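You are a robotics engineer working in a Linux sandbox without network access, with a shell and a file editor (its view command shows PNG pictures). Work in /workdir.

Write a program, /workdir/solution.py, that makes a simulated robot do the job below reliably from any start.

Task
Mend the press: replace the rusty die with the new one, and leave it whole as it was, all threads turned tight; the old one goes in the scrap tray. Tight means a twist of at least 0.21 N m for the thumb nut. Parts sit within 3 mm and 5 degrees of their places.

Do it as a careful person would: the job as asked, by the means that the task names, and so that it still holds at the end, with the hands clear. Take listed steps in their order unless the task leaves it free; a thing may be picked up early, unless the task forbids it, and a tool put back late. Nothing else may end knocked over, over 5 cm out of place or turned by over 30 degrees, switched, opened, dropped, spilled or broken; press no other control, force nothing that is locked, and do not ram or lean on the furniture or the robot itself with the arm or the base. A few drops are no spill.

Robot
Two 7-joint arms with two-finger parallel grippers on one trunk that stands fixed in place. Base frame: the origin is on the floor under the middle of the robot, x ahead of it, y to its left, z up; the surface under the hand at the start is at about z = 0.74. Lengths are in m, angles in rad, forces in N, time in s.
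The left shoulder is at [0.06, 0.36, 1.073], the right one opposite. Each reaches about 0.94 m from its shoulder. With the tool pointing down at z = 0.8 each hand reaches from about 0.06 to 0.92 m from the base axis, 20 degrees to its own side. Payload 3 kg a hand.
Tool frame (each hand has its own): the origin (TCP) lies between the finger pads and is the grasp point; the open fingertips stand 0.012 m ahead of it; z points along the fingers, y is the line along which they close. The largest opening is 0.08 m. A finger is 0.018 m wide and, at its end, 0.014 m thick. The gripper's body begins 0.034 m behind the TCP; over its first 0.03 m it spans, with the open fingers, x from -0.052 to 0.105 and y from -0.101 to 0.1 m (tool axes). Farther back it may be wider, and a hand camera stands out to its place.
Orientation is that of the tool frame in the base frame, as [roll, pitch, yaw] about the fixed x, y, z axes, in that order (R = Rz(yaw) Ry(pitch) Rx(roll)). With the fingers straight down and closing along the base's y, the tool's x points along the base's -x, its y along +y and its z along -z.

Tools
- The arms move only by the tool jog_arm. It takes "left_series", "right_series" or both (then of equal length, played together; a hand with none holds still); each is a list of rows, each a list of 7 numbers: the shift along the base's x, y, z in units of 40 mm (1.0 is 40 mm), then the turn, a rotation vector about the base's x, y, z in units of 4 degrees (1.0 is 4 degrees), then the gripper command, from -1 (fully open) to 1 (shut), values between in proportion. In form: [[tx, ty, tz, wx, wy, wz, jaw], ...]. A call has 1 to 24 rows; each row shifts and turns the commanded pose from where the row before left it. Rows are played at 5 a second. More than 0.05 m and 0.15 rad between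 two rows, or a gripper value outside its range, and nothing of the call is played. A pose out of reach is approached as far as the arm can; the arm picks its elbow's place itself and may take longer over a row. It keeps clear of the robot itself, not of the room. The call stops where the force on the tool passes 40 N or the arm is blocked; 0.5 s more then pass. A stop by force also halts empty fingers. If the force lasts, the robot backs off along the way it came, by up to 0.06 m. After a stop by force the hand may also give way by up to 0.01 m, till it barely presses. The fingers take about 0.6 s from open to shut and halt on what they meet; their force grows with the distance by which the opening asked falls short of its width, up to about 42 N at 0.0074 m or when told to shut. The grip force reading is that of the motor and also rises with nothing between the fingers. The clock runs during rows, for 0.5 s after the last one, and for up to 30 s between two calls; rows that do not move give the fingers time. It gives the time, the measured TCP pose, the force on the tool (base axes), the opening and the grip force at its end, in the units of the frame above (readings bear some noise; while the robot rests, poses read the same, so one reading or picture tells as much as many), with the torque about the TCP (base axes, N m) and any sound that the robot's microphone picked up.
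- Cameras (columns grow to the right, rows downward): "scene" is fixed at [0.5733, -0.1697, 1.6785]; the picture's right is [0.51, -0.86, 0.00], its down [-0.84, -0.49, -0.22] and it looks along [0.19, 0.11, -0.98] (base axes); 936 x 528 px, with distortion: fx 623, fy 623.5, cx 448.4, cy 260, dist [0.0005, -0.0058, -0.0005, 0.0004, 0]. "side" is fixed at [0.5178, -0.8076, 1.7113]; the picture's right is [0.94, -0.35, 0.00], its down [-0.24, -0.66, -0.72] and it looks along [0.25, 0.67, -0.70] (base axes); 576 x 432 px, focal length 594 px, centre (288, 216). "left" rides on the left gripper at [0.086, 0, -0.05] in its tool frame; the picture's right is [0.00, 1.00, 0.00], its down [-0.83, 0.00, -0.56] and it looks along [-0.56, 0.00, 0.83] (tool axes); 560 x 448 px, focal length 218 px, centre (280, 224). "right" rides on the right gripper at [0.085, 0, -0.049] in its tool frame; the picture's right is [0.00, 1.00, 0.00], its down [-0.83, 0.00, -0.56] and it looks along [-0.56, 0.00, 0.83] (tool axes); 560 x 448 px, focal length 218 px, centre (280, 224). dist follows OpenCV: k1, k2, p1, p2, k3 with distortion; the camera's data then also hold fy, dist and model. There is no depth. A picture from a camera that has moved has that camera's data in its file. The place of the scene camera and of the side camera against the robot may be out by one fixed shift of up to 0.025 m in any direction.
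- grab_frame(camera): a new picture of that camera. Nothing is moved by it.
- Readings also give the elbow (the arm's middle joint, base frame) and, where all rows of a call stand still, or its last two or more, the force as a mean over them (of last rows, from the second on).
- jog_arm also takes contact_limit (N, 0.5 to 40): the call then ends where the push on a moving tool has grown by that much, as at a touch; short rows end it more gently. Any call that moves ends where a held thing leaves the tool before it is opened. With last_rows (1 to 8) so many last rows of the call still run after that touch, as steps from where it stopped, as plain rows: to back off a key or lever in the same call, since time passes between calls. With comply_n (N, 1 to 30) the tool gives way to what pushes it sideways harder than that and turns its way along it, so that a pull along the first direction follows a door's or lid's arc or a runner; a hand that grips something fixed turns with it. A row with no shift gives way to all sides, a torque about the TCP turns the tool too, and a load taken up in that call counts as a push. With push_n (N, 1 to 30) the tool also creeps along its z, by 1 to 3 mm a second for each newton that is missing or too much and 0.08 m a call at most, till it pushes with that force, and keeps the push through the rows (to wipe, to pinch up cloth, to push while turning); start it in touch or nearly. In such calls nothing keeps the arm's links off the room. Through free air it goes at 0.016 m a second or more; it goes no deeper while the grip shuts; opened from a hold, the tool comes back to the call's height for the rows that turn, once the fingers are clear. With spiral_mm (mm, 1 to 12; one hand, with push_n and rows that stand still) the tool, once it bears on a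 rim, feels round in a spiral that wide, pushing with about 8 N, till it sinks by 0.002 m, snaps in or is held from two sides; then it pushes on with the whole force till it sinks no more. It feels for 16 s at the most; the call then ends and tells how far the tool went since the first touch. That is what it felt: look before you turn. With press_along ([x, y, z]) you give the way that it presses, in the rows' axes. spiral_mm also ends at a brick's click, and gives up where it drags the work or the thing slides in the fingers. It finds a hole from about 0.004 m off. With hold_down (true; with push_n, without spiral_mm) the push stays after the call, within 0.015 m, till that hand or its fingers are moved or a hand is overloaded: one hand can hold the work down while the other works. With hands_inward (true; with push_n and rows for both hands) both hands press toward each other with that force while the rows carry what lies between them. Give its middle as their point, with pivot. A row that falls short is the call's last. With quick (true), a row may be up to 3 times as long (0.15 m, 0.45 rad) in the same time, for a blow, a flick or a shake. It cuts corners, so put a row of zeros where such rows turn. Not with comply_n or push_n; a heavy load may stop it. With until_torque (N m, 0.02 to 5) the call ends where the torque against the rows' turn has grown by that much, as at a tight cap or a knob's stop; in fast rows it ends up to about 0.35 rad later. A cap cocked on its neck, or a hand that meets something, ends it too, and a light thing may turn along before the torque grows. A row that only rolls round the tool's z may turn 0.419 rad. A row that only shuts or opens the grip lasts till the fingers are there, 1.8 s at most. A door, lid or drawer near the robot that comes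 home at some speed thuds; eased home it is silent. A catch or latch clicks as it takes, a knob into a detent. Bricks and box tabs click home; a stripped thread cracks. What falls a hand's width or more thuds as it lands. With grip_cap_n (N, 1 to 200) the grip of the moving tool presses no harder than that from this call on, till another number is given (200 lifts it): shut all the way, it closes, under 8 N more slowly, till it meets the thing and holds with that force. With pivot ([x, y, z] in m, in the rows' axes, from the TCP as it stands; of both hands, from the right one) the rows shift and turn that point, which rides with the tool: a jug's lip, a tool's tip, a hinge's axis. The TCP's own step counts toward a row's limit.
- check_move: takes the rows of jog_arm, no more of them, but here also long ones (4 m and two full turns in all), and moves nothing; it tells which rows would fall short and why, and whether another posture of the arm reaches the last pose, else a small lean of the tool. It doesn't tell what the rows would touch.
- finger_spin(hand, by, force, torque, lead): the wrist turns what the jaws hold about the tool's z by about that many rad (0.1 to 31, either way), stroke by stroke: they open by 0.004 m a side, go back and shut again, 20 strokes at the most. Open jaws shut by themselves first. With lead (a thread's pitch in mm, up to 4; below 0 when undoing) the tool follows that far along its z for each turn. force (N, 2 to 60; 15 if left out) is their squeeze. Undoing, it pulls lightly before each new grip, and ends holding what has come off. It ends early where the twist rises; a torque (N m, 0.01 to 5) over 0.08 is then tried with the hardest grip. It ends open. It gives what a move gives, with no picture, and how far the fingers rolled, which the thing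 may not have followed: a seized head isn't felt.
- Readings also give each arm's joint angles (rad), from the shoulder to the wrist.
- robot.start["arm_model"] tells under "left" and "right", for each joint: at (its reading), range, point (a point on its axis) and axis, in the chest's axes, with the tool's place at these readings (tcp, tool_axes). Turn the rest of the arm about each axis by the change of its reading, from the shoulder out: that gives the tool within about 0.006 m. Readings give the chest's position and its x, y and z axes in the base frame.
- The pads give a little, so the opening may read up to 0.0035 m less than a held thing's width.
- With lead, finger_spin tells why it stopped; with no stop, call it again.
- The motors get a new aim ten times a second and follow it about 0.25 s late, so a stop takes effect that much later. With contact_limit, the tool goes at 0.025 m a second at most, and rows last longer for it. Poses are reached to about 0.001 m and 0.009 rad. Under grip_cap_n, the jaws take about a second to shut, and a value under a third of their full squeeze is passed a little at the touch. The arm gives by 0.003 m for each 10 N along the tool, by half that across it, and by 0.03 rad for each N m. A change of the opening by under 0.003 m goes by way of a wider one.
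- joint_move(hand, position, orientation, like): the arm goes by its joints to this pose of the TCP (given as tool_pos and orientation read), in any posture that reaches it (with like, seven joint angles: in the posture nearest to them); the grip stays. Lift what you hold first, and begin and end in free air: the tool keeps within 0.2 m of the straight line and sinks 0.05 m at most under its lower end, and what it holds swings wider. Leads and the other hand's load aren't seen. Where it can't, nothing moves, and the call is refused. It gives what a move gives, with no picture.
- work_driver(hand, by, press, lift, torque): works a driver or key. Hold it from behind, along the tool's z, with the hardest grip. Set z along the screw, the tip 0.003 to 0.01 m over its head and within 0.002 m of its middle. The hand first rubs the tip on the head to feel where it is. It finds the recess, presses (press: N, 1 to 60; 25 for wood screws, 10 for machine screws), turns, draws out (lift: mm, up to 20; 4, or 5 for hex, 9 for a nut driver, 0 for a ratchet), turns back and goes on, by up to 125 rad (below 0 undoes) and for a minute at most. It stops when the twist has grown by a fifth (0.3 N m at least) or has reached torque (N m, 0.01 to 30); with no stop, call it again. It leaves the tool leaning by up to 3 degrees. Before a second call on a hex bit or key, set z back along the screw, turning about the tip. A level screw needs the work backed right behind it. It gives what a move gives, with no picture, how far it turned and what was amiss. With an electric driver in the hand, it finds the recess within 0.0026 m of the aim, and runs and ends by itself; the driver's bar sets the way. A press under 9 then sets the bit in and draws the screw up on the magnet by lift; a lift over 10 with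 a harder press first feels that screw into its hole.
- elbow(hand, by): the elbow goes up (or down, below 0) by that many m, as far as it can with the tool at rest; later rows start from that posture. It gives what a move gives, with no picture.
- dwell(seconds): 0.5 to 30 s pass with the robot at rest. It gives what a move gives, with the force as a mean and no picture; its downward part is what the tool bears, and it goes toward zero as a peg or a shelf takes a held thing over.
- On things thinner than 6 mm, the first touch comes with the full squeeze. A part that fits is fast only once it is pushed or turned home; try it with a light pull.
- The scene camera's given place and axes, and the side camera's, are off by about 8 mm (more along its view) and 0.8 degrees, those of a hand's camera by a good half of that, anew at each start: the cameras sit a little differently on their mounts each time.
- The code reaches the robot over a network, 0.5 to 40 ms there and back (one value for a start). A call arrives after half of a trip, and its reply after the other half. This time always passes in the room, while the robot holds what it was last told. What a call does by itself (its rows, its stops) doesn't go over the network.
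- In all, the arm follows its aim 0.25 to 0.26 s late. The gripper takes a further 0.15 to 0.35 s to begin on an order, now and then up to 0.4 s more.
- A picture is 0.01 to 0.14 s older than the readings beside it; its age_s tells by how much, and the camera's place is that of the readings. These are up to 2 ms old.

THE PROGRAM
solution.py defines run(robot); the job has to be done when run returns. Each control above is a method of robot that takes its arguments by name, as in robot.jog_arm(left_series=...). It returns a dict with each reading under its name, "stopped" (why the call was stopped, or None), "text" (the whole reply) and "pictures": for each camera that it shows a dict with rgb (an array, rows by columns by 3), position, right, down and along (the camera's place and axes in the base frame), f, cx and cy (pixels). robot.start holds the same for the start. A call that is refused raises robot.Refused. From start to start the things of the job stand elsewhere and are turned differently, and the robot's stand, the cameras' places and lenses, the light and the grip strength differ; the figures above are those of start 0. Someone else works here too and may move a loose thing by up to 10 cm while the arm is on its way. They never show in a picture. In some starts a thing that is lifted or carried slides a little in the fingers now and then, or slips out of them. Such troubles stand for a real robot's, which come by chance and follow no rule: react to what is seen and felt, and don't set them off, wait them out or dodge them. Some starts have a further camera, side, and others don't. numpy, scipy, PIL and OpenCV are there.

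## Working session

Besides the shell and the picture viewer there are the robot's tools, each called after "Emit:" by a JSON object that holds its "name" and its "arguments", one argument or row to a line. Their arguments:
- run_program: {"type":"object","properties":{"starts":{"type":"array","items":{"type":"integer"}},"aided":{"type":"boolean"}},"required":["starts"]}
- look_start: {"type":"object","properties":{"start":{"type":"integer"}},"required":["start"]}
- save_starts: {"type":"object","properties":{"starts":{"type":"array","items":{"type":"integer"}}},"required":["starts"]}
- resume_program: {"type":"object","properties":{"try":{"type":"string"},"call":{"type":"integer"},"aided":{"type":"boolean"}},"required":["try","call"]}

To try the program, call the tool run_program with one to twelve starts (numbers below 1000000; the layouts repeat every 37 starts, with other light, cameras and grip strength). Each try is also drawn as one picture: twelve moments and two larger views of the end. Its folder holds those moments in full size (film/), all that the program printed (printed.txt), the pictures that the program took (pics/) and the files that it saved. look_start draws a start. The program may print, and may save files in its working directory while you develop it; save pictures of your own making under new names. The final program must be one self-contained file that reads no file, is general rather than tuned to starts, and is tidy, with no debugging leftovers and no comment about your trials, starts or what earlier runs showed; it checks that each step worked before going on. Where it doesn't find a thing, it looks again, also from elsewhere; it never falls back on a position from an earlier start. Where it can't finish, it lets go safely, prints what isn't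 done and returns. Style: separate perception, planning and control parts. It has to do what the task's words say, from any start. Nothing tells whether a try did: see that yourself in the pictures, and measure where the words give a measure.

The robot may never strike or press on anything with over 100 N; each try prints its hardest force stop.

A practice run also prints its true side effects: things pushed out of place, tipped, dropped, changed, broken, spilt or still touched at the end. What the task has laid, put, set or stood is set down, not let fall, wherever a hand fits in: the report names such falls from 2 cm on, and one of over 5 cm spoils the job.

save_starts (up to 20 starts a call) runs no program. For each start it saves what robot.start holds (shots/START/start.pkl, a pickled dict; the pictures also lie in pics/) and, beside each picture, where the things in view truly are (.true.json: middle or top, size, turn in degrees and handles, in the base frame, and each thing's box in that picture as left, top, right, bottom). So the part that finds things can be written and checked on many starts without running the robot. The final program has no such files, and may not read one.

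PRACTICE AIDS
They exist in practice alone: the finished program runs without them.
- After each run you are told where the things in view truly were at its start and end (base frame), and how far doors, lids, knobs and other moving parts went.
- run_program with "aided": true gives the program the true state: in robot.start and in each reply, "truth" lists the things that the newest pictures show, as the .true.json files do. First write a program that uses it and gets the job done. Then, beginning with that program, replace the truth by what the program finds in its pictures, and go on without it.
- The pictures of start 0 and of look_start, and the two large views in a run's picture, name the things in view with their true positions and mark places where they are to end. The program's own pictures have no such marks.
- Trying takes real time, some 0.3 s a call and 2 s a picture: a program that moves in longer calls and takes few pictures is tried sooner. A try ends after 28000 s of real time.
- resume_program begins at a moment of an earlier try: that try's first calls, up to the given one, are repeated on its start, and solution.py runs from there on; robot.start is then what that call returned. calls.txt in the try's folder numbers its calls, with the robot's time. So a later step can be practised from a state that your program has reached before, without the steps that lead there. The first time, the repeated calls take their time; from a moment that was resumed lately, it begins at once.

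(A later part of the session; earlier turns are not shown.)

```bash
cd /workdir && cat src/d_planning.py
```

```text
# ======================================================================================== planning

ROUGH_LEVEL = 0.74
HAND_CAMERA = Pose((0.085, 0, -0.05), turn('y', -34) @ turn('z', 90))
FINGER_GAP = 0.012          # by how much the fingers stand wider than a part when they pass it


class Bench:
    """What is known of the bench and the things on it."""

    def __init__(self):
        self.press, self.tray = Thing('press', BARE_PRESS), Thing('scrap tray', TRAY)
        self.block = Thing('kitting block', BLOCK)
        self.nuts, self.bridge, self.rusty_die, self.new_die = new_parts()
        self.level, self.surface = ROUGH_LEVEL, None

    def things(self, *without):
        every = [self.press, self.tray, self.block, *self.nuts, self.bridge, self.rusty_die, self.new_die]
        return [thing for thing in every if thing.pose is not None and thing not in without]

    def seat(self, part):
        return self.press.pose @ part.seat

    def engaged(self, part):
        """Whether a part sits in or on its place in the press, all the way home or not."""
        seat = self.seat(part)
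        return (np.linalg.norm((part.pose.p - seat.p)[:2]) < 0.005 and -0.005 < self.height(part) < 0.02
                and part.gap(part.pose, seat)[1] < 15)

    def height(self, part):
        """How high a part is over its seat."""
        return part.pose.p[2] - self.seat(part).p[2]

    def seated(self, part):
        distance, angle = part.gap(part.pose, self.seat(part))
        return part.sure and distance < 0.0025 and angle < (6 if part.shape is NUT else 3)

    def in_tray(self, part):
        return part.sure and TRAY_INSIDE.distance(self.tray.pose.inward(part.pose.p)) < 0

    def clear_of_press(self, part):
        points = part.pose.outward(part.shape.surface(0.006))
        return part.sure and np.any(np.abs(self.press.pose.inward(points)[:, :2]) > [0.052, 0.102], 1).all()

    def obstacles(self, *without):
        clouds = [thing.pose.outward(thing.shape.surface(0.004)) for thing in self.things(*without)]
        return Obstacles(np.vstack([*clouds, self.surface.clutter if self.surface else np.zeros((0, 3))]), self.level)


TRAY_INSIDE = Box(about(0.045), about(0.07), (0, 0.032))


def lowest_tip(tool, opening):
    return tool.outward(grid(about(0.009), about(opening / 2 + 0.014), [0.012]))[:, 2].min()


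class Obstacles:
    """Points on everything that a hand or a carried part must not touch, and the height of the bench."""
    FAR = 0.03

    def __init__(self, points, level):
        self.points, self.level = points[points[:, 2] > level + 0.003], level

    def gap(self, solids, pose, floor=True):
        """The least distance, up to FAR, between these solids in a pose and the obstacles."""
        low, high = np.min([s.low for s in solids], 0), np.max([s.high for s in solids], 0)
        local = pose.inward(self.points)
        local = local[((local > low - self.FAR) & (local < high + self.FAR)).all(1)]
        gap = min([self.FAR] + [solid.distance(local).min() for solid in solids if len(local)])
        if floor:
            lowest = min(np.minimum(s.low * pose.R[2], s.high * pose.R[2]).sum() for s in solids)
            gap = min(gap, pose.p[2] + lowest - self.level)
        return gap

    def hand_gap(self, tool, opening):
        """The room round the hand; the fingertips, which work close to the bench, only have to miss that."""
        solids = hand_shape(round(opening * 1000)).solids
        if lowest_tip(tool, opening) < self.level + 0.001:
            return -1.0
        return min(self.gap(solids[:6], tool, floor=False), self.gap(solids[6:], tool) - 0.002)


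class Reach:
    """Where one arm can put its tool, and how the tool gets from one pose to another within the wrist's range."""
    SHOULDER_TO_WRIST, WRIST_BEHIND, WRIST_ASIDE, HALF_ROLL = 0.714, 0.207, 0.088, 142

    def __init__(self, side):
        self.side, self.sign = side, 1 if side == 'left' else -1
        self.shoulder = np.array([0.06, 0.36 * self.sign, 1.073])
        self.home = Pose((0.42, 0.48 * self.sign, 1.03), DOWNWARD)

    def spare(self, tool):
        """How much farther the arm could stretch."""
        way = tool.p - self.WRIST_BEHIND * tool.R[:, 2] - self.shoulder
        along = way @ tool.R[:, 2]
        return self.SHOULDER_TO_WRIST - np.hypot(along, np.sqrt(way @ way - along ** 2) - self.WRIST_ASIDE)

    def middle_yaw(self, place):
        """The tool's yaw with the wrist in the middle of its range."""
        way = place - self.shoulder
        return np.degrees(np.arctan2(way[1], way[0])) - 45 * self.sign

    def attitude(self, tool):
        """The tool's lean, as a level rotation vector, and its yaw, counted within the wrist's range."""
        lean = least_turn(-UP, tool.R[:, 2])
        middle = self.middle_yaw(tool.p)
        yaw = middle + wrapped(Pose(R=lean.T @ tool.R @ DOWNWARD).yaw - middle)
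        return np.r_[Rotation.from_matrix(lean).as_rotvec(degrees=True)[:2], yaw]

    def allows(self, tool):
        return self.spare(tool) > 0 and abs(self.attitude(tool)[2] - self.middle_yaw(tool.p)) < self.HALF_ROLL

    def between(self, start, goal, step, angle):
        """Poses along the way, the goal included, at most a step and an angle apart."""
        a, b = self.attitude(start), self.attitude(goal)
        count = int(max(np.linalg.norm(goal.p - start.p) / step, np.linalg.norm(b - a) / angle)) + 1
        poses = []
        for share in np.arange(1, count + 1) / count:
            x, y, yaw = a + share * (b - a)
            lean = Rotation.from_rotvec([x, y, 0], degrees=True).as_matrix()
            poses.append(Pose(start.p + share * (goal.p - start.p), lean @ turn('z', yaw) @ DOWNWARD))
        return poses

    def effort(self, start, goal):
        """Roughly the seconds that the way takes."""
        return max(np.linalg.norm(goal.p - start.p) / 0.15,
                   np.linalg.norm(self.attitude(goal) - self.attitude(start)) / 40)


def tool_at(place, yaw, pitch=0.0):
    """A tool pose; with a pitch above 0 the camera is on the low side."""
    return Pose(place, turn('z', yaw) @ DOWNWARD @ turn('y', -pitch))


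def route(reach, start, goal, obstacles, opening, load=None):
    """The corners of the lowest way, up, across and down, on which the hand and its load (shape, pose) stay clear."""
    def clear(tool):
        if load is None:
            return obstacles.hand_gap(tool, opening) > 0.015
        return obstacles.hand_gap(tool, opening) > 0.008 and obstacles.gap(load[0].solids, tool @ load[1]) > 0.01

    lowest = obstacles.level + 0.055 + (0 if load is None else load[1].p[2] - load[0].low[2] - 0.012)
    for height in np.arange(lowest, lowest + 0.2, 0.01):
        rise, fall = (end.raised(max(0, height - end.p[2])) for end in (start, goal))
        if all(clear(tool) for tool in [rise] + reach.between(rise, fall, 0.015, 8)):
            break
    return [rise, fall, goal]


def viewpoint(target, distance, yaw, pitch):
    """The tool pose from which the hand's camera has the target in the middle of its picture."""
    R = tool_at(target, yaw, pitch).R
    return Pose(target - R @ HAND_CAMERA.outward(UP * distance), R)


def viewpoints(reach, start, target, count, distances, pitches, obstacles, blockers=()):
    """Tool poses that show a target from well-spread directions, close by, and in an order that is quick to visit."""
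    options = []
    for yaw, pitch in itertools.product(reach.middle_yaw(target) + np.arange(-135, 136, 15), pitches):
        for distance in distances:
            tool = viewpoint(target, distance, yaw, pitch)
            if reach.allows(tool) and obstacles.hand_gap(tool, 0.08) > 0.015:
                sight = np.linspace(target, tool.outward(HAND_CAMERA.p), 40)[5:]
                hidden = any(thing.shape.distance(thing.pose.inward(sight)).min() < 0.008 for thing in blockers)
                options.append((tool, 6 * distance + hidden))
                break
    chosen = []
    while options and len(chosen) < count:
        def cost(option):
            tool, penalty = option
            spread = min([np.linalg.norm(tool.R - other.R) + np.linalg.norm(tool.R[:, 2] - other.R[:, 2])
                          for other in chosen], default=0)
            return penalty + 0.08 * reach.effort(chosen[-1] if chosen else start, tool) - min(spread, 0.55 * count + 0.4)
        best = min(options, key=cost)
        options.remove(best)
        chosen.append(best[0])
    tours = (chosen, *(sorted(chosen, key=lambda tool: way * reach.attitude(tool)[2]) for way in (1, -1)))
    return min(tours, key=lambda tour: sum(map(reach.effort, [start] + tour, tour)))


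@dataclass
class Grasp:
    """Which arm takes a part by which grip, with the tool's pose given in the part's frame."""
    reach: Reach
    grip: Grip
    tool: Pose

    @property
    def opening(self):
        return self.grip.width + FINGER_GAP

    def way_in(self, pose):
        """The direction from the grasp back to where the fingers come from."""
        across = (pose.R @ self.tool.R)[:, 1]
        way = UP - across * across[2]
        return way / np.linalg.norm(way)

    def room(self, pose, obstacles):
        tool = pose @ self.tool
        if not self.reach.allows(tool):
            return -1.0
        room = obstacles.hand_gap(tool, self.opening)
        for back in (0.015, 0.03, 0.05) if room > 0 else ():
            room = min(room, obstacles.hand_gap(tool.shifted(self.way_in(pose) * back), self.opening))
        return room


def square_grasps(part, reach):
    """The grasps from straight above with which the part is taken out of the press and put into it."""
    grasps = []
    for grip in part.grips if part.shape is NUT else part.grips[:1]:
        for across in (grip.across, -grip.across):
            R = np.column_stack([np.cross(across, -UP), across, -UP])
            toward_camera = 0.004 if part.shape is DIE else 0.0      # keeps the back of the hand off the stud
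            grasps.append(Grasp(reach, grip, Pose(UP * (grip.height + grip.back) + R[:, 0] * toward_camera, R)))
    return grasps


def best_square_grasp(part, reach, start, obstacles):
    """The square grasp of an upright part with the most room and the least turning, if there is one."""
    if part.pose.tilt > 5:
        return None
    rooms = [(grasp, grasp.room(part.pose, obstacles)) for grasp in square_grasps(part, reach)]
    return max((option for option in rooms if option[1] > 0.002), default=(None,),
               key=lambda option: min(option[1], 0.015) - 0.002 * reach.effort(start, part.pose @ option[0].tool))[0]


PITCH_RANGE = (-45, 20)     # how far the tool can pitch close to the bench


def any_grasps(part, reaches):
    """All grasps of a part as it lies, with a cost that grows with their lean, their skew and the tilt they leave."""
    options = []
    for rank, grip in enumerate(part.grips):
        level = part.pose.R @ grip.across
        if abs(level[2]) > 0.6:
            continue
        for across, pitch, twist, roll in itertools.product((level, -level), range(-50, 31, 5), (0, -15, 15),
                                                            (0, -12, 12, -22, 22)):
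            side = np.cross(across, -UP) / np.linalg.norm(np.cross(across, UP))
            square = np.column_stack([side, across, np.cross(side, across)]) @ turn('y', -pitch)
            up = square.T @ part.like(part.pose, square @ DOWNWARD).R[:, 2]
            righting = np.degrees(np.arctan2(-up[0], -up[2]))
            left = abs(righting - np.clip(righting, *PITCH_RANGE)) + 2 * abs(np.degrees(np.arcsin(up[1])))
            R = square @ turn('x', roll) @ turn('z', twist)
            cost = (0.3 * abs(pitch) + 1.2 * abs(twist) + 1.5 * abs(roll) + 1.5 * left
                    + (0 if part.shape is NUT else 4 * rank))
            for share, aside in ((1, 0), (0.5, 0), (1, 0.006), (1, -0.006)):
                place = part.pose.outward(UP * grip.height) - R[:, 2] * grip.back * share + R[:, 0] * aside
                options += [(cost + 10 * (1 - share) + 2000 * abs(aside), reach, grip, Pose(place, R))
                            for reach in reaches]
    return sorted(options, key=lambda option: option[0])


def was_tried(tool, tried):
    return any(np.linalg.norm(tool.R - other.R) < 0.35 and np.linalg.norm(tool.p - other.p) < 0.01 for other in tried)


def best_any_grasp(part, reaches, obstacles, tried):
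    """The cheapest grasp that has room and differs from those tried in vain; the first arm is preferred."""
    best, lowest = None, np.inf
    own = Obstacles(part.pose.outward(part.shape.surface(0.003)), -1.0)
    for cost, reach, grip, tool in any_grasps(part, reaches):
        if cost >= lowest:
            break
        if reach.spare(tool) < 0 or was_tried(tool, tried):
            continue
        grasp = Grasp(reach, grip, part.pose.inverse() @ tool)
        room = grasp.room(part.pose, obstacles)
        cost += 1500 * max(0, 0.015 - room) + 500 * max(0, 0.01 - reach.spare(tool)) + 3 * reaches.index(reach)
        if room > 0.001 and cost < lowest and own.hand_gap(tool, grasp.opening) > 0:
            best, lowest = grasp, cost
    return best


def free_spots(part, bench, reaches, aim, avoided):
    """Places on the bare bench for a part, within reach of all these arms: roomy ones close to the aim first."""
    places = grid(bench.press.pose.p[0] + np.arange(-0.17, 0.05, 0.01), np.arange(-0.55, 0.55, 0.01), [bench.level])
    half = part.shape.high[:2]
    footprint = places[:, None] + np.outer(spaced(-1, 1, 0.5) * (half[1] - half[0]), bench.press.pose.R[:, 1])
    taken = np.vstack([bench.obstacles(part).points, *avoided])[:, :2]
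    room = np.minimum(cKDTree(taken).query(footprint[..., :2])[0], bench.surface.room_at(footprint)).min(1) - half[0]
    costs = np.linalg.norm(places[:, :2] - aim[:2], axis=1) - 6 * np.minimum(room, 0.055)
    return [places[k] for k in np.argsort(costs) if room[k] > 0.02
            and all(reach.spare(Pose(places[k], DOWNWARD)) > 0.015 for reach in reaches)][:40:4]


def placing(part, held, reach, start, spots, obstacles, opening, most_tilt):
    """The tool pose that stands the held part on one of the spots, as upright as the hand's room and reach allow."""
    up = part.like(held, DOWNWARD).R[:, 2]
    righting = np.degrees(np.arctan2(-up[0], -up[2]))
    pitches = [righting] * bool(abs(righting) < 50) + list(range(-50, 31, 5))
    own_yaw = reach.attitude(start)[2] - wrapped((start @ held).yaw, 180) * (part.shape is BRIDGE)
    options = [(3 * abs(wrapped(pitch - righting)) + 0.1 * abs(yaw) * (1 + 4 * (part.shape is BRIDGE)) + 3 * rank,
                spot, own_yaw + yaw, pitch) for rank, spot in enumerate(spots) for yaw in range(-180, 180, 20)
               for pitch in pitches if abs(wrapped(pitch - righting)) < most_tilt]
    for _, spot, yaw, pitch in sorted(options, key=lambda option: option[0]):
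        R = tool_at(spot, yaw, pitch).R @ held.R
        pose = Pose(spot - UP * (part.shape.surface(0.003) @ R[2]).min(), R)
        tool = pose @ held.inverse()
        short = max(0.0, spot[2] + 0.0012 - lowest_tip(tool, opening))      # the fingertips may come down first
        tool = tool.raised(short)
        if (short < 0.008 and reach.allows(tool) and obstacles.hand_gap(tool, opening) > 0.005
                and obstacles.gap(part.shape.solids, pose.raised(0.008), floor=False) > 0.006):
            return tool
    return None
```

```bash
cd /workdir && cat src/e_control.py
```

```text
# ========================================================================================= control

class Trouble(Exception):
    """A step did not go as planned; it can be tried again after a new look."""


class Stuck(Exception):
    """The job cannot be taken any further."""


class Body:
    """The robot with its latest readings, and how its cameras sit on their mounts."""

    def __init__(self, robot):
        self.robot, self.readings = robot, robot.start
        self.mounts = {camera: Mount() for camera in ('left', 'right', 'scene', 'side')}

    def command(self, name, **arguments):
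        try:
            self.readings = getattr(self.robot, name)(**arguments)
        except self.robot.Refused as refusal:
            raise Trouble(f'a move was refused: {refusal}') from refusal
        return self.readings['stopped']

    def view(self, camera, hand=None):
        """A new picture of a camera, or None if there is no such camera."""
        try:
            return View(self.robot.grab_frame(camera=camera)['pictures'][camera], self.mounts[camera], hand)
        except self.robot.Refused:
            return None


class Arm:
    """One arm: straight moves, touches, turns about the tool's axis, the fingers, and what they hold."""
    ROW_SHIFT, ROW_TURN, MOST_ROWS = 0.04, 4.0, 24

    def __init__(self, body, side):
        self.body, self.side, self.reach = body, side, Reach(side)
        self.asked = 0.08           # the opening asked of the fingers
        self.part = None            # the part in the fingers,
        self.held = None            # its pose in the tool frame,
        self.width = None           # and the opening read when it was gripped

    def reading(self, name):
        return np.array(self.body.readings[f'{self.side}_{name}'])

    @property
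    def tool(self):
        return Pose(self.reading('tool_pos') + self.body.mounts[self.side].carrier,
                    Rotation.from_euler('xyz', self.reading('orientation')).as_matrix())

    @property
    def yaw(self):
        return self.reach.attitude(self.tool)[2]

    @property
    def opening(self):
        return float(self.reading('opening'))

    def view(self):
        return self.body.view(self.side, Thing('hand', hand_shape(round(self.opening * 1000)), self.tool))

    def row(self, shift=(0, 0, 0), degrees=(0, 0, 0)):
        jaw = np.clip(1 - self.asked / 0.04, -1, 1)
        return [float(value) for value in (*np.divide(shift, self.ROW_SHIFT), *np.divide(degrees, self.ROW_TURN), jaw)]

    def play(self, rows, **options):
        """Plays rows and tells whether something stopped them; raises Trouble if the held part is lost."""
        stopped = None
        for first in range(0, len(rows), self.MOST_ROWS):
            series = {f'{self.side}_series': rows[first:first + self.MOST_ROWS]}
            stopped = self.body.command('jog_arm', **series, **options)
            if stopped:
                break
        if self.part and stopped and 'contact_limit' not in options:
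            self.body.command('dwell', seconds=1.0)
        if self.part and self.opening < self.width - 0.008:
            part = self.let_go()
            raise Trouble(f'the {part.name} slipped out of the fingers')
        return bool(stopped)

    def rows_through(self, corners, step):
        rows, last = [], self.tool
        for corner in corners:
            if corner is corners[-1] or self.reach.effort(last, corner) > 0.01:
                rows += [self.row()] * bool(rows)
                for tool in self.reach.between(last, corner, step, 8):
                    rows.append(self.row(tool.p - last.p, Rotation.from_matrix(tool.R @ last.R.T).as_rotvec(True)))
                    last = tool
        return rows

    def move(self, *corners, step=None):
        """Goes straight from corner to corner through free air."""
        if self.play(self.rows_through(corners, step or (0.025 if self.part else 0.04))):
            raise Trouble(f'the {self.side} arm was stopped on its way')

    def settle(self, goal, slack=0.0007):
        """Makes up for what the tool is short of a goal close by."""
        for _ in range(3):
            tool = self.tool
            if np.linalg.norm(tool.p - goal.p) < slack and np.linalg.norm(tool.R - goal.R) < 20 * slack:
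                return
            self.move(goal, step=0.015)
        if np.linalg.norm(self.tool.p - goal.p) > 0.004:
            raise Trouble(f'the {self.side} arm does not reach its goal')

    def feel(self, goal, limit):
        """Goes slowly toward a goal and tells whether it touched something on the way."""
        return self.play(self.rows_through([goal], 0.004), contact_limit=limit)

    def roll(self, degrees, rise=0.0, per_row=23.5, **options):
        """Turns the upright tool about its axis, anticlockwise seen from above, and tells whether it was stopped."""
        count = int(np.ceil(max(abs(degrees), 1) / per_row))
        return self.play([self.row(UP * rise / count, UP * degrees / count)] * count, **options)

    def push(self, force, spiral_mm=None):
        """Pushes along the tool, giving way to the sides or feeling round in a spiral."""
        if spiral_mm:
            self.play([self.row()] * 3, push_n=force, spiral_mm=spiral_mm)
        else:
            self.play([self.row()] * 12, push_n=force, comply_n=2)

    def spread(self, opening):
        self.asked = opening
        self.play([self.row()])

    def squeeze(self, force, width):
        """Shuts the fingers and checks that they meet something of this width."""
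        self.asked = 0.0
        self.play([self.row()], grip_cap_n=force)
        if not -0.0055 < self.opening - width < 0.003:
            self.play([self.row()] * 3)
        if not -0.0055 < self.opening - width < 0.003:
            found = self.opening
            self.spread(max(found, width) + FINGER_GAP)
            raise Trouble(f'the fingers shut to {found * 1000:.0f} mm, not to {width * 1000:.0f} mm')

    def take(self, part, grip, pose):
        """Notes that the fingers hold a part that lay in this pose; they have drawn it square and to their middle."""
        held = self.tool.inverse() @ pose
        across = held.R @ grip.across
        R = least_turn(across, np.copysign(np.eye(3)[1], across[1]) * [0, 1, 0]) @ held.R
        middle = held.outward(UP * grip.height) * [1, 0, 1]
        self.part, self.held, self.width = part, Pose(middle - R[:, 2] * grip.height, R), self.opening
        part.pose, part.sure = None, False

    def let_go(self):
        """Notes that the fingers no longer hold their part, and where they left it."""
        part, self.part = self.part, None
        part.pose = self.tool @ self.held
        return part

    def release(self):
        self.let_go()
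        self.spread(self.width + FINGER_GAP + 0.002)
```

```bash
cd /workdir && sed -n 1,420p src/f_job.py
```

```text
# ========================================================================================= the job

GOOD_MATCH, FAIR_MATCH = 0.5, 0.35


class Crew:
    """Both arms at the bench: only one at a time is out, and its ways lead over the things on the bench."""

    def __init__(self, robot):
        self.body, self.bench = Body(robot), Bench()
        self.arms = {side: Arm(self.body, side) for side in ('left', 'right')}

    def nearest_arm(self, place):
        return min(self.arms.values(), key=lambda arm: np.linalg.norm(place - arm.reach.shoulder))

    def other(self, arm):
        return self.arms['right' if arm.side == 'left' else 'left']

    def travel(self, arm, goal, opening=None):
        self.send_home(self.other(arm))
        self.follow_route(arm, goal, opening)

    def send_home(self, arm):
        if np.linalg.norm(arm.tool.p - arm.reach.home.p) > 0.02:
            self.follow_route(arm, arm.reach.home, 0.08)

    def follow_route(self, arm, goal, opening):
        load = (arm.part.shape, arm.held) if arm.part else None
        if opening and not load:
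            arm.asked = opening
        widest = arm.opening if load else max(arm.opening, arm.asked)
        arm.move(*route(arm.reach, arm.tool, goal, self.bench.obstacles(), widest, load))


class Lookout:
    """Takes the cameras to where they can see, and enters what they find in the model of the bench."""

    def __init__(self, crew):
        self.crew, self.bench, self.body = crew, crew.bench, crew.body

    def area(self, step, height=0.0, middle=(0.74, 0.0), half=(0.24, 0.55)):
        return grid(*(spaced(*about(h, m), step) for h, m in zip(half, middle)), [self.bench.level + height])

    def look_from(self, arm, tool):
        self.crew.travel(arm, tool, 0.08)
        return arm.view()

    def overview(self, shift=0.0):
        """Pictures of the whole bench by camera name: from each hand, and from the fixed cameras with the arms away."""
        views = {}
        for side, arm in self.crew.arms.items():
            target = np.array([0.79 - shift, arm.reach.sign * (0.14 + 2 * shift), self.bench.level])
            views[side] = self.look_from(arm, viewpoint(target, 0.36, -500 * shift * arm.reach.sign, -12))
            self.crew.send_home(arm)
        views.update({camera: self.body.view(camera) for camera in ('scene', 'side')})
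        return {camera: view for camera, view in views.items() if view}

    def survey(self):
        """Finds the press, learns from it how the cameras sit, then finds the other things and the free room."""
        for shift in (0.0, 0.05, 0.09):
            views = self.overview(shift)
            if self.find_press(views) and self.measure_press(views) and self.find_tray(list(views.values())):
                self.map_bench(views)
                return
        raise Stuck('the press or the scrap tray is not to be seen')

    def find_press(self, views):
        for view in views.values():
            view.cover([])
            places = tinted(view, self.area(0.006, 0.02), is_dark, 0.03) - UP * 0.02
            match = len(places) and find_level(WHOLE_PRESS, [view], places, yawed(np.eye(3), 5, 180), 0.006)
            if match and match.score > GOOD_MATCH:
                self.place_press(match.pose)
                return True
        return False

    def place_press(self, pose):
        bench = self.bench
        bench.press.pose, bench.level = pose, pose.p[2]
        for part in (*bench.nuts, bench.bridge, bench.rusty_die):
            part.pose, part.sure = bench.seat(part), True

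    def measure_press(self, overviews):
        """Views the press from all round with each hand, which gives its exact pose and the cameras' mounts."""
        bench, rough = self.bench, self.bench.press.pose
        views = list(overviews.items())
        for side, arm in self.crew.arms.items():
            tour = viewpoints(arm.reach, arm.tool, rough.p + UP * 0.04, 4, np.arange(0.17, 0.33, 0.02),
                              (-30, 0, 20), Obstacles(self.room_to_look(rough), bench.level))
            views += [(side, self.look_from(arm, tool)) for tool in tour]
        places = self.area(0.004, 0, rough.p[:2], (0.044, 0.044))
        matches = [find_level(WHOLE_PRESS, [view], places, yawed(rough.R, 2, 10), 0.004, ALL_WAYS) for _, view in views]
        sightings = [(camera, view, match.pose) for (camera, view), match in zip(views, matches)
                     if match.score > 0.9 * GOOD_MATCH]
        if min(sum(camera == side for camera, _, _ in sightings) for side in self.crew.arms) < 3:
            return False
        pose, mounts, misfit = calibrate(sightings, rough)
        if misfit > 1.0:
            return False
        self.body.mounts.update(mounts)
        for camera, view in views:
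            view.eye = self.body.mounts[camera].correct(view.reported)
        self.place_press(pose)
        return True

    @staticmethod
    def room_to_look(press):
        """Obstacles to assume before the bench is mapped: the press, low things round it and tall ones behind."""
        low = grid(spaced(-0.15, 0.2, 0.01), spaced(-0.4, 0.4, 0.01), [0.05]) + press.p
        tall = grid([0.19], spaced(-0.4, 0.4, 0.01), spaced(0.05, 0.25, 0.01)) + press.p
        return np.vstack([press.outward(WHOLE_PRESS.surface(0.004)) + UP * 0.01, low, tall])

    def find_by_tint(self, thing, views, test, radius):
        """Seeks a level thing of one colour and tells whether it was found."""
        for view in views:
            view.cover(self.bench.things(thing))
        places = np.unique(np.vstack([tinted(view, self.area(0.005), test, radius) for view in views]), axis=0)
        match = len(places) and find_level(thing.shape, views, places, yawed(np.eye(3), 6, 180), 0.005)
        if match and match.score > 0.9 * GOOD_MATCH:
            thing.pose = match.pose
            return True
        return False

    def find_tray(self, views):
        return self.find_by_tint(self.bench.tray, views, is_red, 0.035)

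    def map_bench(self, views):
        bench = self.bench
        from_above = [view for camera, view in views.items() if camera != 'side']
        self.find_by_tint(bench.block, from_above, is_dark, 0.028)
        bench.surface = Surface(from_above, bench.press.pose, bench.things())
        leads = self.leads(bench.new_die, from_above, False)
        bench.new_die.pose = leads[0] if leads else None

    def leads(self, part, views, any_way):
        """The likeliest poses of a part anywhere on the bench."""
        places = self.area(0.004, 0.015)
        matches = recognise(part, views, self.bench.things(part), self.bench.level,
                            places[self.bench.surface.holds(places)], any_way, count=3)
        return [match.pose for match in matches if match.score > 0.6 * FAIR_MATCH]

    def locate(self, part):
        """Makes sure of a part's pose: close by where it was last known, and failing that all over the bench."""
        if part.sure or (part.pose is not None and self.close_in(part, part.pose.p)):
            return
        for shift in (0.0, 0.05, 0.09):
            views = [view for camera, view in self.overview(shift).items() if camera != 'side']
            if any(self.close_in(part, lead.p) for lead in self.leads(part, views, True)):
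                return
        raise Stuck(f'the {part.name} is not to be seen')

    def close_in(self, part, place):
        """Seeks a part round a place in close views from several sides, and tells whether it was found."""
        bench = self.bench
        others, obstacles = bench.things(part), bench.obstacles()
        lifts = np.arange(0, 0.011, 0.002) if part.shape is NUT else (0, 0.008)
        seats = [bench.seat(part).raised(lift) for lift in lifts]
        for count in (2, 3):
            arm = self.crew.nearest_arm(place)
            place = np.r_[place[:2], min(place[2], bench.level + 0.04)]
            nearest = 0.19 if part.shape is BRIDGE else 0.14
            tour = viewpoints(arm.reach, arm.tool, place, count, np.arange(nearest, 0.34, 0.02), (-20, 0), obstacles,
                              others)
            views = [self.look_from(arm, tool) for tool in tour]
            places = self.area(0.004, 0.015, place[:2], (0.12, 0.12))
            matches = recognise(part, views, others, bench.level, places[bench.surface.holds(places)], True, seats)
            if not matches or matches[0].score < FAIR_MATCH:
                return False
            pose = matches[0].pose
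            if matches[0].score > GOOD_MATCH and (count > 2 or np.linalg.norm((pose.p - place)[:2]) < 0.05):
                part.pose, part.sure = part.like(pose, bench.press.pose.R), True
                return True
            place = pose.p
        return False

    def confirm(self, arm, part):
        """Tells from one picture whether a part is still about as it was known, and sharpens its pose."""
        view = arm.view()
        view.cover(self.bench.things(part))
        pose = refine(part.shape, part.pose, [view], ON_A_PLANE)
        distance, angle = part.gap(pose, part.pose)
        part.sure = rated(part.shape, pose, [view]).score > 0.9 * GOOD_MATCH and distance < 0.005 and angle < 6
        if part.sure:
            part.pose = part.like(pose, part.pose.R)
        return part.sure

    def confirm_seat(self, arm, part):
        """Looks whether a part that the hand has just left is home; in doubt, from more sides."""
        part.pose = self.bench.seat(part)
        if not (self.confirm(arm, part) and self.bench.seated(part)):
            part.sure = False
            self.locate(part)

    def confirm_tray(self, arm):
        """Checks in one picture that the tray is where it was known; if not, seeks it."""
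        view, tray = arm.view(), self.bench.tray
        view.cover(self.bench.things(tray) + [Thing('load', arm.part.shape, arm.tool @ arm.held)])
        pose = refine(TRAY, tray.pose, [view], ON_A_PLANE, (8, 6, 4, 3, 2, 2))
        if agreement(TRAY, pose, [view]) > 0.9 * GOOD_MATCH and np.linalg.norm(pose.p - tray.pose.p) < 0.008:
            return True
        self.crew.travel(arm, viewpoint(tray.pose.p, 0.3, arm.reach.middle_yaw(tray.pose.p) + 45 * arm.reach.sign, 0))
        if not self.find_tray([arm.view()]):
            raise Trouble('the scrap tray is not where it was')
        return False

    def check_hold(self, arm):
        """Looks how the part sits in the fingers, and tells whether it has slid."""
        match = find_held(arm.part, arm.view(), arm.held)
        if match.score < FAIR_MATCH:
            return False
        distance, angle = arm.part.gap(match.pose, arm.held)
        arm.held = match.pose
        return distance > 0.002 or angle > 2


class Handler:
    """Picks parts up and sets them down on the bench or in the tray."""
    CARRYING_GRIP = 40

    def __init__(self, crew, lookout):
        self.crew, self.bench, self.lookout = crew, crew.bench, lookout
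        self.vain_grasps, self.taken_spots = [], []

    def straddle(self, arm, tool, way_in=UP):
        """Brings the open fingers down on either side of a part."""
        above = tool.shifted(way_in * 0.028)
        arm.settle(above, 0.0012)
        if arm.feel(tool, 5) and np.linalg.norm(arm.tool.p - tool.p) > 0.003:
            arm.move(above)
            raise Trouble('the hand met something on its way to a grasp')
        arm.settle(tool, 0.001)

    def pick(self, part, grasp):
        arm = self.crew.arms[grasp.reach.side]
        way_in = grasp.way_in(part.pose)
        self.crew.travel(arm, (part.pose @ grasp.tool).shifted(way_in * 0.05), grasp.opening)
        if not self.bench.seated(part) and not self.lookout.confirm(arm, part):
            raise Trouble(f'the {part.name} is not where it was')
        tool, part.sure = part.pose @ grasp.tool, False
        self.vain_grasps.append(tool)
        self.straddle(arm, tool, way_in)
        arm.squeeze(self.CARRYING_GRIP, grasp.grip.width)
        self.vain_grasps.pop()
        clear = 0.058 if part.shape is BRIDGE and self.bench.engaged(part) else 0.03
        arm.take(part, grasp.grip, part.pose)
        arm.move(arm.tool.raised(clear), step=0.008)
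        return arm

    def set_down(self, arm, spots, most_tilt=180, check=None):
        """Stands the held part on one of the spots, lets go once it is felt to bear, and tells whether that was done."""
        part, obstacles = arm.part, self.bench.obstacles()
        for hold_seen in (False, True):
            tool = placing(part, arm.held, arm.reach, arm.tool, spots, obstacles, arm.width + 0.014, most_tilt)
            if tool is None:
                return False
            self.crew.travel(arm, tool.raised(0.03))
            if not hold_seen and check and not check(arm):
                return False
            if hold_seen or not self.lookout.check_hold(arm):
                break
        arm.move(tool.raised(0.012), step=0.01)
        if not arm.feel(tool.raised(-0.03), 3) or arm.tool.p[2] > tool.p[2] + 0.008:
            self.taken_spots.append(tool.p)
            raise Trouble(f'the {part.name} did not meet the bench at its height')
        as_planned = abs(arm.tool.p[2] - tool.p[2]) < 0.003
        arm.release()
        arm.move(arm.tool.raised(0.045), step=0.015)
        part.pose = part.like(part.pose, self.bench.press.pose.R)
        if as_planned and part.pose.tilt < 4:
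            part.pose = Pose(np.r_[part.pose.p[:2], spots[0][2] - part.shape.low[2]], turn('z', part.pose.yaw))
            part.sure = True
        return True

    def park(self, arm, next_arm=None):
        """Sets the held part down in front of the press: out of the way, or where the next arm can take it."""
        press, part = self.bench.press.pose.p, arm.part
        if next_arm in (None, arm):
            aside = {NUT: 0.2, BRIDGE: 0.08, DIE: 0.0}[part.shape]
            aim, reaches = np.array([press[0] - 0.13, arm.tool.p[1] + arm.reach.sign * aside]), [arm.reach]
        else:
            aim, reaches = np.array([press[0] - 0.13, 0.0]), [arm.reach, next_arm.reach]
        if not self.set_down(arm, free_spots(part, self.bench, reaches, aim, self.taken_spots)):
            raise Trouble(f'there is no room to set the {part.name} down')

    def square_grasp(self, part, arm):
        grasp = best_square_grasp(part, arm.reach, arm.tool, self.bench.obstacles(part))
        return None if grasp is None or was_tried(part.pose @ grasp.tool, self.vain_grasps) else grasp

    def any_grasp(self, part, arm):
        """The best grasp of a part as it lies, by this arm or else by the other."""
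        reaches = [arm.reach, self.crew.other(arm).reach]
        grasp = best_any_grasp(part, reaches, self.bench.obstacles(part), self.vain_grasps)
        if grasp is None and not self.vain_grasps:
            raise Stuck(f'the {part.name} lies where no hand can take it')
        if grasp is None:
            self.vain_grasps, part.sure = [], False
            raise Trouble(f'no grasp of the {part.name} has worked')
        return grasp

    def lift(self, part, arm):
        """Picks a part up, if possible squarely and with this arm, and gives the arm that has it."""
        return self.pick(part, self.square_grasp(part, arm) or self.square_grasp(part, self.crew.other(arm))
                         or self.any_grasp(part, arm))

    def discard(self, part):
        """Sets a part down in the scrap tray, or where the arm that reaches the tray can take it."""
        tray = self.bench.tray
        arm = self.lift(part, self.crew.nearest_arm(tray.pose.p))
        for _ in range(2):
            spots = list(tray.pose.outward(grid([0, -0.02, 0.02], [0, -0.035, 0.035], [0.004])))
            most_tilt = 180 if arm is self.crew.nearest_arm(tray.pose.p) else 12
            if self.set_down(arm, spots, most_tilt, self.lookout.confirm_tray):
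                self.lookout.confirm(arm, part)
                return
        self.park(arm, self.crew.nearest_arm(tray.pose.p))

    def fetch(self, part, arm):
        """Gets a part into this arm's fingers with a square grasp, if need be after standing it up nearer by."""
        for _ in range(5):
            self.lookout.locate(part)
            grasp = self.square_grasp(part, arm)
            if grasp:
                self.pick(part, grasp)
                return
            self.park(self.pick(part, self.any_grasp(part, arm)), arm)
        raise Trouble(f'the {part.name} does not come to stand upright')

    def recover(self):
        """After trouble: sets down what the hands hold, and lifts them out of the work."""
        for arm in self.crew.arms.values():
            if arm.tool.p[2] > self.bench.level + 0.2 and not arm.part:
                continue
            if not arm.part and arm.asked == 0:
                arm.spread(max(arm.opening, arm.width or 0) + FINGER_GAP)
            arm.move(arm.tool.raised(0.06 if arm.part else 0.04), step=0.01)
            if arm.part:
                self.park(arm)


class Fitter:
    """Puts parts into the press, and turns the nuts off and on."""
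    STROKE, TURNING_GRIP, TIGHTENING_GRIP, TIGHT = 280, 20, 32, 0.21
    NUT_OPENING, THREAD_START = 0.041, 0.009

    def __init__(self, crew, lookout, handler):
        self.crew, self.bench, self.lookout, self.handler = crew, crew.bench, lookout, handler

    def arm_for(self, part):
        return self.crew.nearest_arm(self.bench.seat(part).p)

    def line_up(self, arm, height):
        """Holds the part square at a height over its seat and gives the tool's pose with the part seated."""
        part, seat = arm.part, self.bench.seat(arm.part)
        yaws = range(-180, 180, 10) if part.shape is NUT else (0, 180)
        seats = [Pose(seat.p, seat.R @ turn('z', yaw)) for yaw in yaws]
        seats = [seat for seat in seats if arm.reach.allows(seat @ arm.held.inverse())]
        if not seats:
            raise Trouble(f'the arm cannot bring the {part.name} to its seat as it is held')
        seat = min(seats, key=lambda seat: arm.reach.effort(arm.tool, seat @ arm.held.inverse()))
        self.crew.travel(arm, (seat @ arm.held.inverse()).raised(height))
        slid = self.lookout.check_hold(arm)
        tool = seat @ arm.held.inverse()
        if slid and (angle_between(tool.R[:, 2], -UP) > 12 or not arm.reach.allows(tool)
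                     or self.bench.obstacles().hand_gap(tool, arm.width + 0.008) < 0.0005):
            raise Trouble(f'the {part.name} has slid too far in the fingers')
        return tool

    def insert(self, arm, tool, entry, force, slack):
        """Lowers the held part from its entry height; where it catches, eases it in with a push, then a spiral."""
        def short():
            return arm.tool.p[2] - tool.p[2] > slack

        arm.settle(tool.raised(entry))
        touched = arm.feel(tool.raised(-0.012), 0.8 * force)
        for spiral_mm in (None, 4, None):
            if short():
                arm.push(force, spiral_mm)
                touched = True
        if short() or not touched:
            raise Trouble(f'the {arm.part.name} does not go into its place')

    def fit(self, part):
        """Puts the die into its pocket or the bridge on its posts, and looks that it is seated."""
        arm = self.arm_for(part)
        self.handler.fetch(part, arm)
        hover, entry = (0.06, 0.058) if part.shape is BRIDGE else (0.07, 0.016)
        self.insert(arm, self.line_up(arm, hover), entry, 10, 0.003)
        arm.release()
        arm.move(arm.tool.raised(0.075), step=0.015)
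        self.lookout.confirm_seat(arm, part)

    def nut_tool(self, arm, nut, height, end):
        """The tool's pose on a nut at a height over its seat, at the one or the other end of the wrist's stroke."""
        place = self.bench.seat(nut).p + UP * (height + nut.grips[0].back)
        return tool_at(place, arm.reach.middle_yaw(place) + end * self.STROKE / 2)

    def reach_for_nut(self, arm, tool):
        self.crew.travel(arm, tool.raised(0.04), self.NUT_OPENING)
        self.handler.straddle(arm, tool)

    def regrip(self, arm, tool, force):
        if arm.asked != self.NUT_OPENING:
            arm.spread(self.NUT_OPENING)
        back = arm.reach.attitude(tool)[2] - arm.yaw
        if abs(back) > 5:
            arm.roll(back)
        arm.settle(tool, 0.0012)
        arm.squeeze(force, NUT_WIDTH)

    @staticmethod
    def comes_away(arm):
        """Pulls lightly at the gripped nut and tells whether it follows."""
        before = arm.tool.p[2]
        arm.play([arm.row(UP * 0.003)])
        if arm.tool.p[2] - before > 0.0018:
            return True
        arm.play([arm.row(UP * -0.003)])
        return False
```

```bash
cd /workdir && sed -n 421,800p src/f_job.py; cat dev/hook.py
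```

```text
    def unscrew(self, nut):
        """Turns a nut off its stud and parks it."""
        arm = self.arm_for(nut)
        height, nut.sure = max(0.0, self.bench.height(nut)), False
        self.reach_for_nut(arm, self.nut_tool(arm, nut, height, -1))
        lead = THREAD_PITCH * self.STROKE / 360
        for stroke in range(14):
            self.regrip(arm, self.nut_tool(arm, nut, height, -1), self.TURNING_GRIP if stroke else self.TIGHTENING_GRIP)
            if arm.roll(self.STROKE, lead, quick=True):
                raise Trouble(f'the {nut.name} does not turn')
            height = min(height + lead, self.THREAD_START)
            if height > 0.005 and self.comes_away(arm):
                break
        else:
            raise Trouble(f'the {nut.name} does not come off')
        arm.squeeze(self.handler.CARRYING_GRIP, NUT_WIDTH)
        arm.take(nut, nut.grips[0], Pose(arm.tool.p - UP * nut.grips[0].back, arm.tool.R @ DOWNWARD @ turn('z', 90)))
        arm.move(arm.tool.raised(0.02), step=0.006)
        self.handler.park(arm)

    def put_on_stud(self, nut):
        arm = self.arm_for(nut)
        self.handler.fetch(nut, arm)
        self.insert(arm, self.line_up(arm, 0.024).raised(self.THREAD_START), 0.012, 5, 0.003)
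        arm.let_go()
        arm.spread(self.NUT_OPENING)
        nut.pose = self.bench.seat(nut).raised(min(self.bench.height(nut), self.THREAD_START))

    def run_down(self, arm, nut):
        """Turns a nut down its stud until it resists, and gives how high over its seat it should then be."""
        height = max(0.0, self.bench.height(nut))
        lead = THREAD_PITCH * self.STROKE / 360
        for stroke in range(14):
            self.regrip(arm, self.nut_tool(arm, nut, height, 1), self.TURNING_GRIP)
            if height > self.THREAD_START - 0.002:
                arm.play([arm.row(UP * -0.0008)])
            before = arm.yaw
            stopped = arm.roll(-self.STROKE, -lead, quick=True, until_torque=0.12)
            height = max(0.0, height - THREAD_PITCH * (before - arm.yaw) / 360)
            if stopped:
                return height
            if stroke == 1 and self.comes_away(arm):
                raise Trouble(f'the thread of the {nut.name} does not catch')
        raise Trouble(f'the {nut.name} does not come to bear')

    def tighten(self, arm, nut):
        """Turns a seated nut on until the pads slip on it, and checks the twist that it has taken."""
        for force in (self.TIGHTENING_GRIP, 1.4 * self.TIGHTENING_GRIP):
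            self.regrip(arm, self.nut_tool(arm, nut, 0, 1), force)
            twists = []
            while len(twists) < 8 and not arm.roll(-16, per_row=4):
                twists.append(arm.reading('ft_torque')[2])
            if sum(twist > 1.25 * self.TIGHT for twist in twists) >= 2:
                return
        raise Trouble(f'the {nut.name} does not take the twist')

    def screw_on(self, nut):
        """Puts a nut on its stud, runs it down, tightens it and looks that it is seated."""
        arm = self.arm_for(nut)
        self.lookout.locate(nut)
        if self.bench.engaged(nut):
            self.reach_for_nut(arm, self.nut_tool(arm, nut, max(0.0, self.bench.height(nut)), 1))
        else:
            self.put_on_stud(nut)
        nut.sure = False
        if self.run_down(arm, nut) > 0.0025:
            self.handler.recover()
            self.lookout.locate(nut)
            if not self.bench.seated(nut):
                self.unscrew(nut)
                raise Trouble(f'the {nut.name} bound on its thread')
            self.reach_for_nut(arm, self.nut_tool(arm, nut, 0, 1))
        self.tighten(arm, nut)
        arm.spread(self.NUT_OPENING)
        arm.move(arm.tool.raised(0.05), step=0.015)
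        self.lookout.confirm_seat(arm, nut)


class Job:
    """The stages of the repair, each repeated from a new look until it is seen to be done."""
    TRIES = 8

    def __init__(self, robot):
        self.crew = Crew(robot)
        self.bench, self.lookout = self.crew.bench, Lookout(self.crew)
        self.handler = Handler(self.crew, self.lookout)
        self.fitter = Fitter(self.crew, self.lookout, self.handler)

    def stages(self):
        bench, bind = self.bench, functools.partial
        return [('survey the bench', self.survey),
                *((f'take the {nut.name} off', bind(self.take_off, nut)) for nut in bench.nuts),
                ('take the bridge off', bind(self.take_off, bench.bridge)),
                ('put the rusty die in the scrap tray', self.scrap),
                ('fit the new die', bind(self.put_back, bench.new_die)),
                ('put the bridge back', bind(self.put_back, bench.bridge)),
                *((f'screw the {nut.name} on tight', bind(self.fasten, nut)) for nut in bench.nuts)]

    def survey(self):
        self.lookout.survey()
        return True

    def take_off(self, part):
        self.lookout.locate(part)
        if part.shape is NUT and self.bench.engaged(part):
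            self.fitter.unscrew(part)
        elif not self.bench.clear_of_press(part):
            self.handler.park(self.handler.lift(part, self.fitter.arm_for(part)))
        return self.bench.clear_of_press(part)

    def scrap(self):
        die = self.bench.rusty_die
        self.lookout.locate(die)
        if not self.bench.in_tray(die):
            self.handler.discard(die)
        return self.bench.in_tray(die)

    def put_back(self, part):
        self.lookout.locate(part)
        if not self.bench.seated(part):
            self.fitter.fit(part)
        return self.bench.seated(part)

    def fasten(self, nut):
        self.fitter.screw_on(nut)
        return self.bench.seated(nut)

    def achieve(self, stage):
        for _ in range(self.TRIES):
            try:
                if stage():
                    return
            except Trouble as trouble:
                print(f'Trouble: {trouble}.')
                self.recover()
        raise Stuck('the same stage went wrong again and again')

    def recover(self):
        for _ in range(3):
            try:
                return self.handler.recover()
            except Trouble as trouble:
                print(f'Trouble: {trouble}.')
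        raise Stuck('the hands do not come free')

    def withdraw(self):
        """Lowers what a hand still holds until it bears, lets go of it, and takes both hands away."""
        for arm in self.crew.arms.values():
            try:
                if arm.part:
                    arm.feel(arm.tool.raised(self.bench.level - arm.tool.p[2]), 3)
                    arm.release()
                self.crew.send_home(arm)
            except Trouble as trouble:
                print(f'Trouble: {trouble}.')

    def run(self):
        stages = self.stages()
        try:
            while stages:
                self.achieve(stages[0][1])
                stages.pop(0)
            print('Done: the new die is in, both nuts are tight, and the rusty die is in the scrap tray.')
        except Stuck as reason:
            print(f'Stopped, because {reason}. Not done: {"; ".join(name for name, _ in stages)}.')
        self.withdraw()


def run(robot):
    Job(robot).run()


# ---------------------------------------------------------------- development logging (not shipped)
import time as _time, pickle as _pickle, traceback as _tb, os as _os
np.set_printoptions(precision=4, suppress=True, linewidth=170)
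_S = dict(n=0, truth={}, body=None, dump=0, all=[])
_LOG = open('log.txt', 'w', buffering=1)
def _log(*a):
    b = _S['body']; print('[%d %.0fs]' % (_S['n'], b.readings['t'] if b else 0), *a, file=_LOG)
_print = print
def print(*a, **k):
    _print(*a, **k)
    if 'file' not in k: _log('PRINT', *a)
def _note(r):
    t = r.get('truth')
    if t is not None and r.get('pictures'):
        _S['all'] = t['things'] if isinstance(t, dict) else t
class _Proxy:
    def __init__(s, r): s._r = r; s.start = r.start; s.Refused = r.Refused; _note(r.start)
    def __getattr__(s, name):
        def call(**k):
            r = getattr(s._r, name)(**k); _S['n'] += 1; _note(r)
            ex = [l for l in r['text'].split('\n') if l and not l.startswith(('left_', 'right_', 'chest', 't:', 'right joints', 'left joints'))]
            if name != 'grab_frame':
                side = 'left' if 'left_series' in k else 'right'
                opts = {a: b for a, b in k.items() if 'series' not in a}
                _print('[%d %.1f]' % (_S['n'], r['t']), name, side[0], len(k.get(side + '_series', [])), opts or '', r[side + '_tool_pos'], r[side + '_ft_force'], r[side + '_ft_torque'], r[side + '_opening'], r[side + '_finger_force'], ' | '.join(ex)[:330], file=_CALLS)
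                if (r['stopped'] and 'contact_limit' not in k and 'until_torque' not in k) or any(w in r['text'] for w in ('out of reach', 'thud', 'crack', 'left the')): _log('  NOTE', name, opts, ' | '.join(ex)[:260])
            return r
        return call
_CALLS = open('moves.txt', 'w', buffering=1)
def _err(thing, pose):
    name = {'bridge': 'punch bridge'}.get(thing.name, 'thumb nut' if 'nut' in thing.name else thing.name)
    c = [x for x in _S['all'] if x['name'] == name]
    if pose is None: return 'none'
    mid = pose.outward((thing.shape.low + thing.shape.high) / 2)
    s = '%s yaw %.1f tilt %.1f' % (mid, pose.yaw, pose.tilt)
    if not c: return s
    x = min(c, key=lambda x: np.linalg.norm(mid - x['centre']))
    return s + ' ERR %s yaw %.1f (true tilt %s)' % (((mid - x['centre']) * 1000).round(1), wrapped(pose.yaw - x['yaw'] - 90, 180) if 'nut' not in name else 0, x['tilt'])
def _wrap(owner, name, show, dump=False):
    space = globals() if owner is None else None
    f = space[name] if space else getattr(owner, name)
    def g(*a, **k):
        t = _time.time(); r = f(*a, **k)
        _log(name, show(r, *a, **k), '(%.1fs)' % (_time.time() - t) if _time.time() - t > 0.5 and owner is None else '')
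        return r
    if space: space[name] = g
    else: setattr(owner, name, g)
_vi = View.__init__
def _view_init(s, picture, mount, hand=None):
    _vi(s, picture, mount, hand); s.n = _S['n']
    rec = dict(n=s.n, mount=(mount.own.p, mount.own.R, mount.carrier), hand=None if hand is None else (hand.pose.p, hand.pose.R, hand.shape.solids[3].low[1] * 2), truth=_S['all'])
    _pickle.dump(rec, open('v%04d.pkl' % s.n, 'wb'))
View.__init__ = _view_init
def _dump(kind, part, views, others, **extra):
    _S['dump'] += 1
    _pickle.dump(dict(kind=kind, part=part.name, views=[(v.n, v.eye.p, v.eye.R) for v in views], others=[(t.name, t.pose.p, t.pose.R) for t in others], truth=_S['all'], **extra), open('q%04d_%s.pkl' % (_S['n'], kind), 'wb'))
    return ''
_wrap(None, 'recognise', lambda r, part, views, others, level, places, any_way, seats=(), count=1: _dump('rec', part, views, others, level=level, places=places.astype('f4'), any_way=any_way, seats=[(s.p, s.R) for s in seats], count=count) + '%s %s ' % (part.name, [v.n for v in views]) + ' ; '.join('%.2f %s' % (m.score, _err(part, m.pose)) for m in r))
_wrap(None, 'find_held', lambda r, part, view, held: _dump('held', part, [view], [], held=(held.p, held.R)) + '%s %.2f d %s ang %.1f %s' % (part.name, r.score, ((r.pose.p - held.p) * 1000).round(1), part.gap(r.pose, held)[1], _err(part, view.hand.pose @ r.pose)))
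_wrap(None, 'calibrate', lambda r, sightings, press: 'n %d press %s yaw %.2f misfit %.2f ' % (len(sightings), r[0].p, r[0].yaw, r[2]) + ' '.join('%s %s %s %s' % (c, (m.own.p * 1000).round(1), Rotation.from_matrix(m.own.R).as_rotvec(True).round(1), (m.carrier * 1000).round(1)) for c, m in r[1].items()))
_wrap(None, 'find_level', lambda r, shape, views, places, *a, **k: '%s %s n %d %.2f %s %.1f' % ({WHOLE_PRESS: 'press', TRAY: 'tray', BLOCK: 'block'}[shape], [v.n for v in views], len(places), r.score, r.pose.p, r.pose.yaw))
_wrap(None, 'best_any_grasp', lambda r, part, reaches, obstacles, tried: None if r is None else '%s %s w %.3f att %s room %.4f spare %.3f' % (part.name, r.reach.side, r.grip.width, r.reach.attitude(part.pose @ r.tool).round(), r.room(part.pose, obstacles), r.reach.spare(part.pose @ r.tool)))
_wrap(None, 'placing', lambda r, part, held, reach, *a: None if r is None else '%s %s att %s tilt %.0f' % (part.name, r.p, reach.attitude(r).round(), part.like(r @ held, np.eye(3)).tilt))
_cf = Lookout.confirm
def _confirm(s, arm, part):
    global rated
    _ag, before = rated, part.pose
    def ag(shape, pose, views):
        m = _ag(shape, pose, views); d, a = part.gap(pose, before)
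        _dump('confirm', part, views, s.bench.things(part), pose=(before.p, before.R), level=s.bench.level)
        _log('confirm', part.name, '%.2f gap %.1f mm %.1f deg' % (m.score, d * 1000, a), _err(part, pose)); return m
    rated = ag
    try: return _cf(s, arm, part)
    finally: rated = _ag
Lookout.confirm = _confirm
_ach = Job.achieve
def _achieve(s, stage):
    _log('=====', getattr(stage, 'func', stage).__name__, [a.name for a in getattr(stage, 'args', [])], 'real %.0f' % (_time.time() - _S['t0']))
    _pickle.dump(_state(s), open('state%04d.pkl' % _S['n'], 'wb'))
    return _ach(s, stage)
Job.achieve = _achieve
def _state(job):
    b = job.bench
    return dict(mounts={c: (m.own.p, m.own.R, m.carrier) for c, m in job.crew.body.mounts.items()}, level=b.level, surface=None if b.surface is None else b.surface.__dict__,
                things={t.name: (t.pose.p, t.pose.R, getattr(t, 'sure', None)) for t in b.things()}, asked={k: a.asked for k, a in job.crew.arms.items()})
def _restore(job, st):
    b = job.bench; b.level = st['level']; job.crew.body.mounts.update({c: Mount(Pose(*m[:2]), *m[2:]) for c, m in st['mounts'].items()})
    b.surface = Surface.__new__(Surface); b.surface.__dict__.update(st['surface'])
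    for t in [b.press, b.tray, b.block, *b.nuts, b.bridge, b.rusty_die, b.new_die]:
        if t.name in st['things']: p, R, t.sure = st['things'][t.name]; t.pose = Pose(p, R)
    for k, a in job.crew.arms.items(): a.asked = st['asked'][k]
def run(robot):
    _S['t0'] = _time.time()
    job = Job(_Proxy(robot)); _S['body'] = job.crew.body
    if RESUME: _restore(job, _pickle.load(open(RESUME, 'rb')))
    if STAGES:
        st = job.stages(); job.stages = lambda: [st[i] for i in STAGES]
    try: (EXPERIMENT or Job.run)(job)
    except Exception: _log(_tb.format_exc()); _print(_tb.format_exc()[-700:])
    _log('END real %.0f' % (_time.time() - _S['t0']))
RESUME = STAGES = EXPERIMENT = None
```

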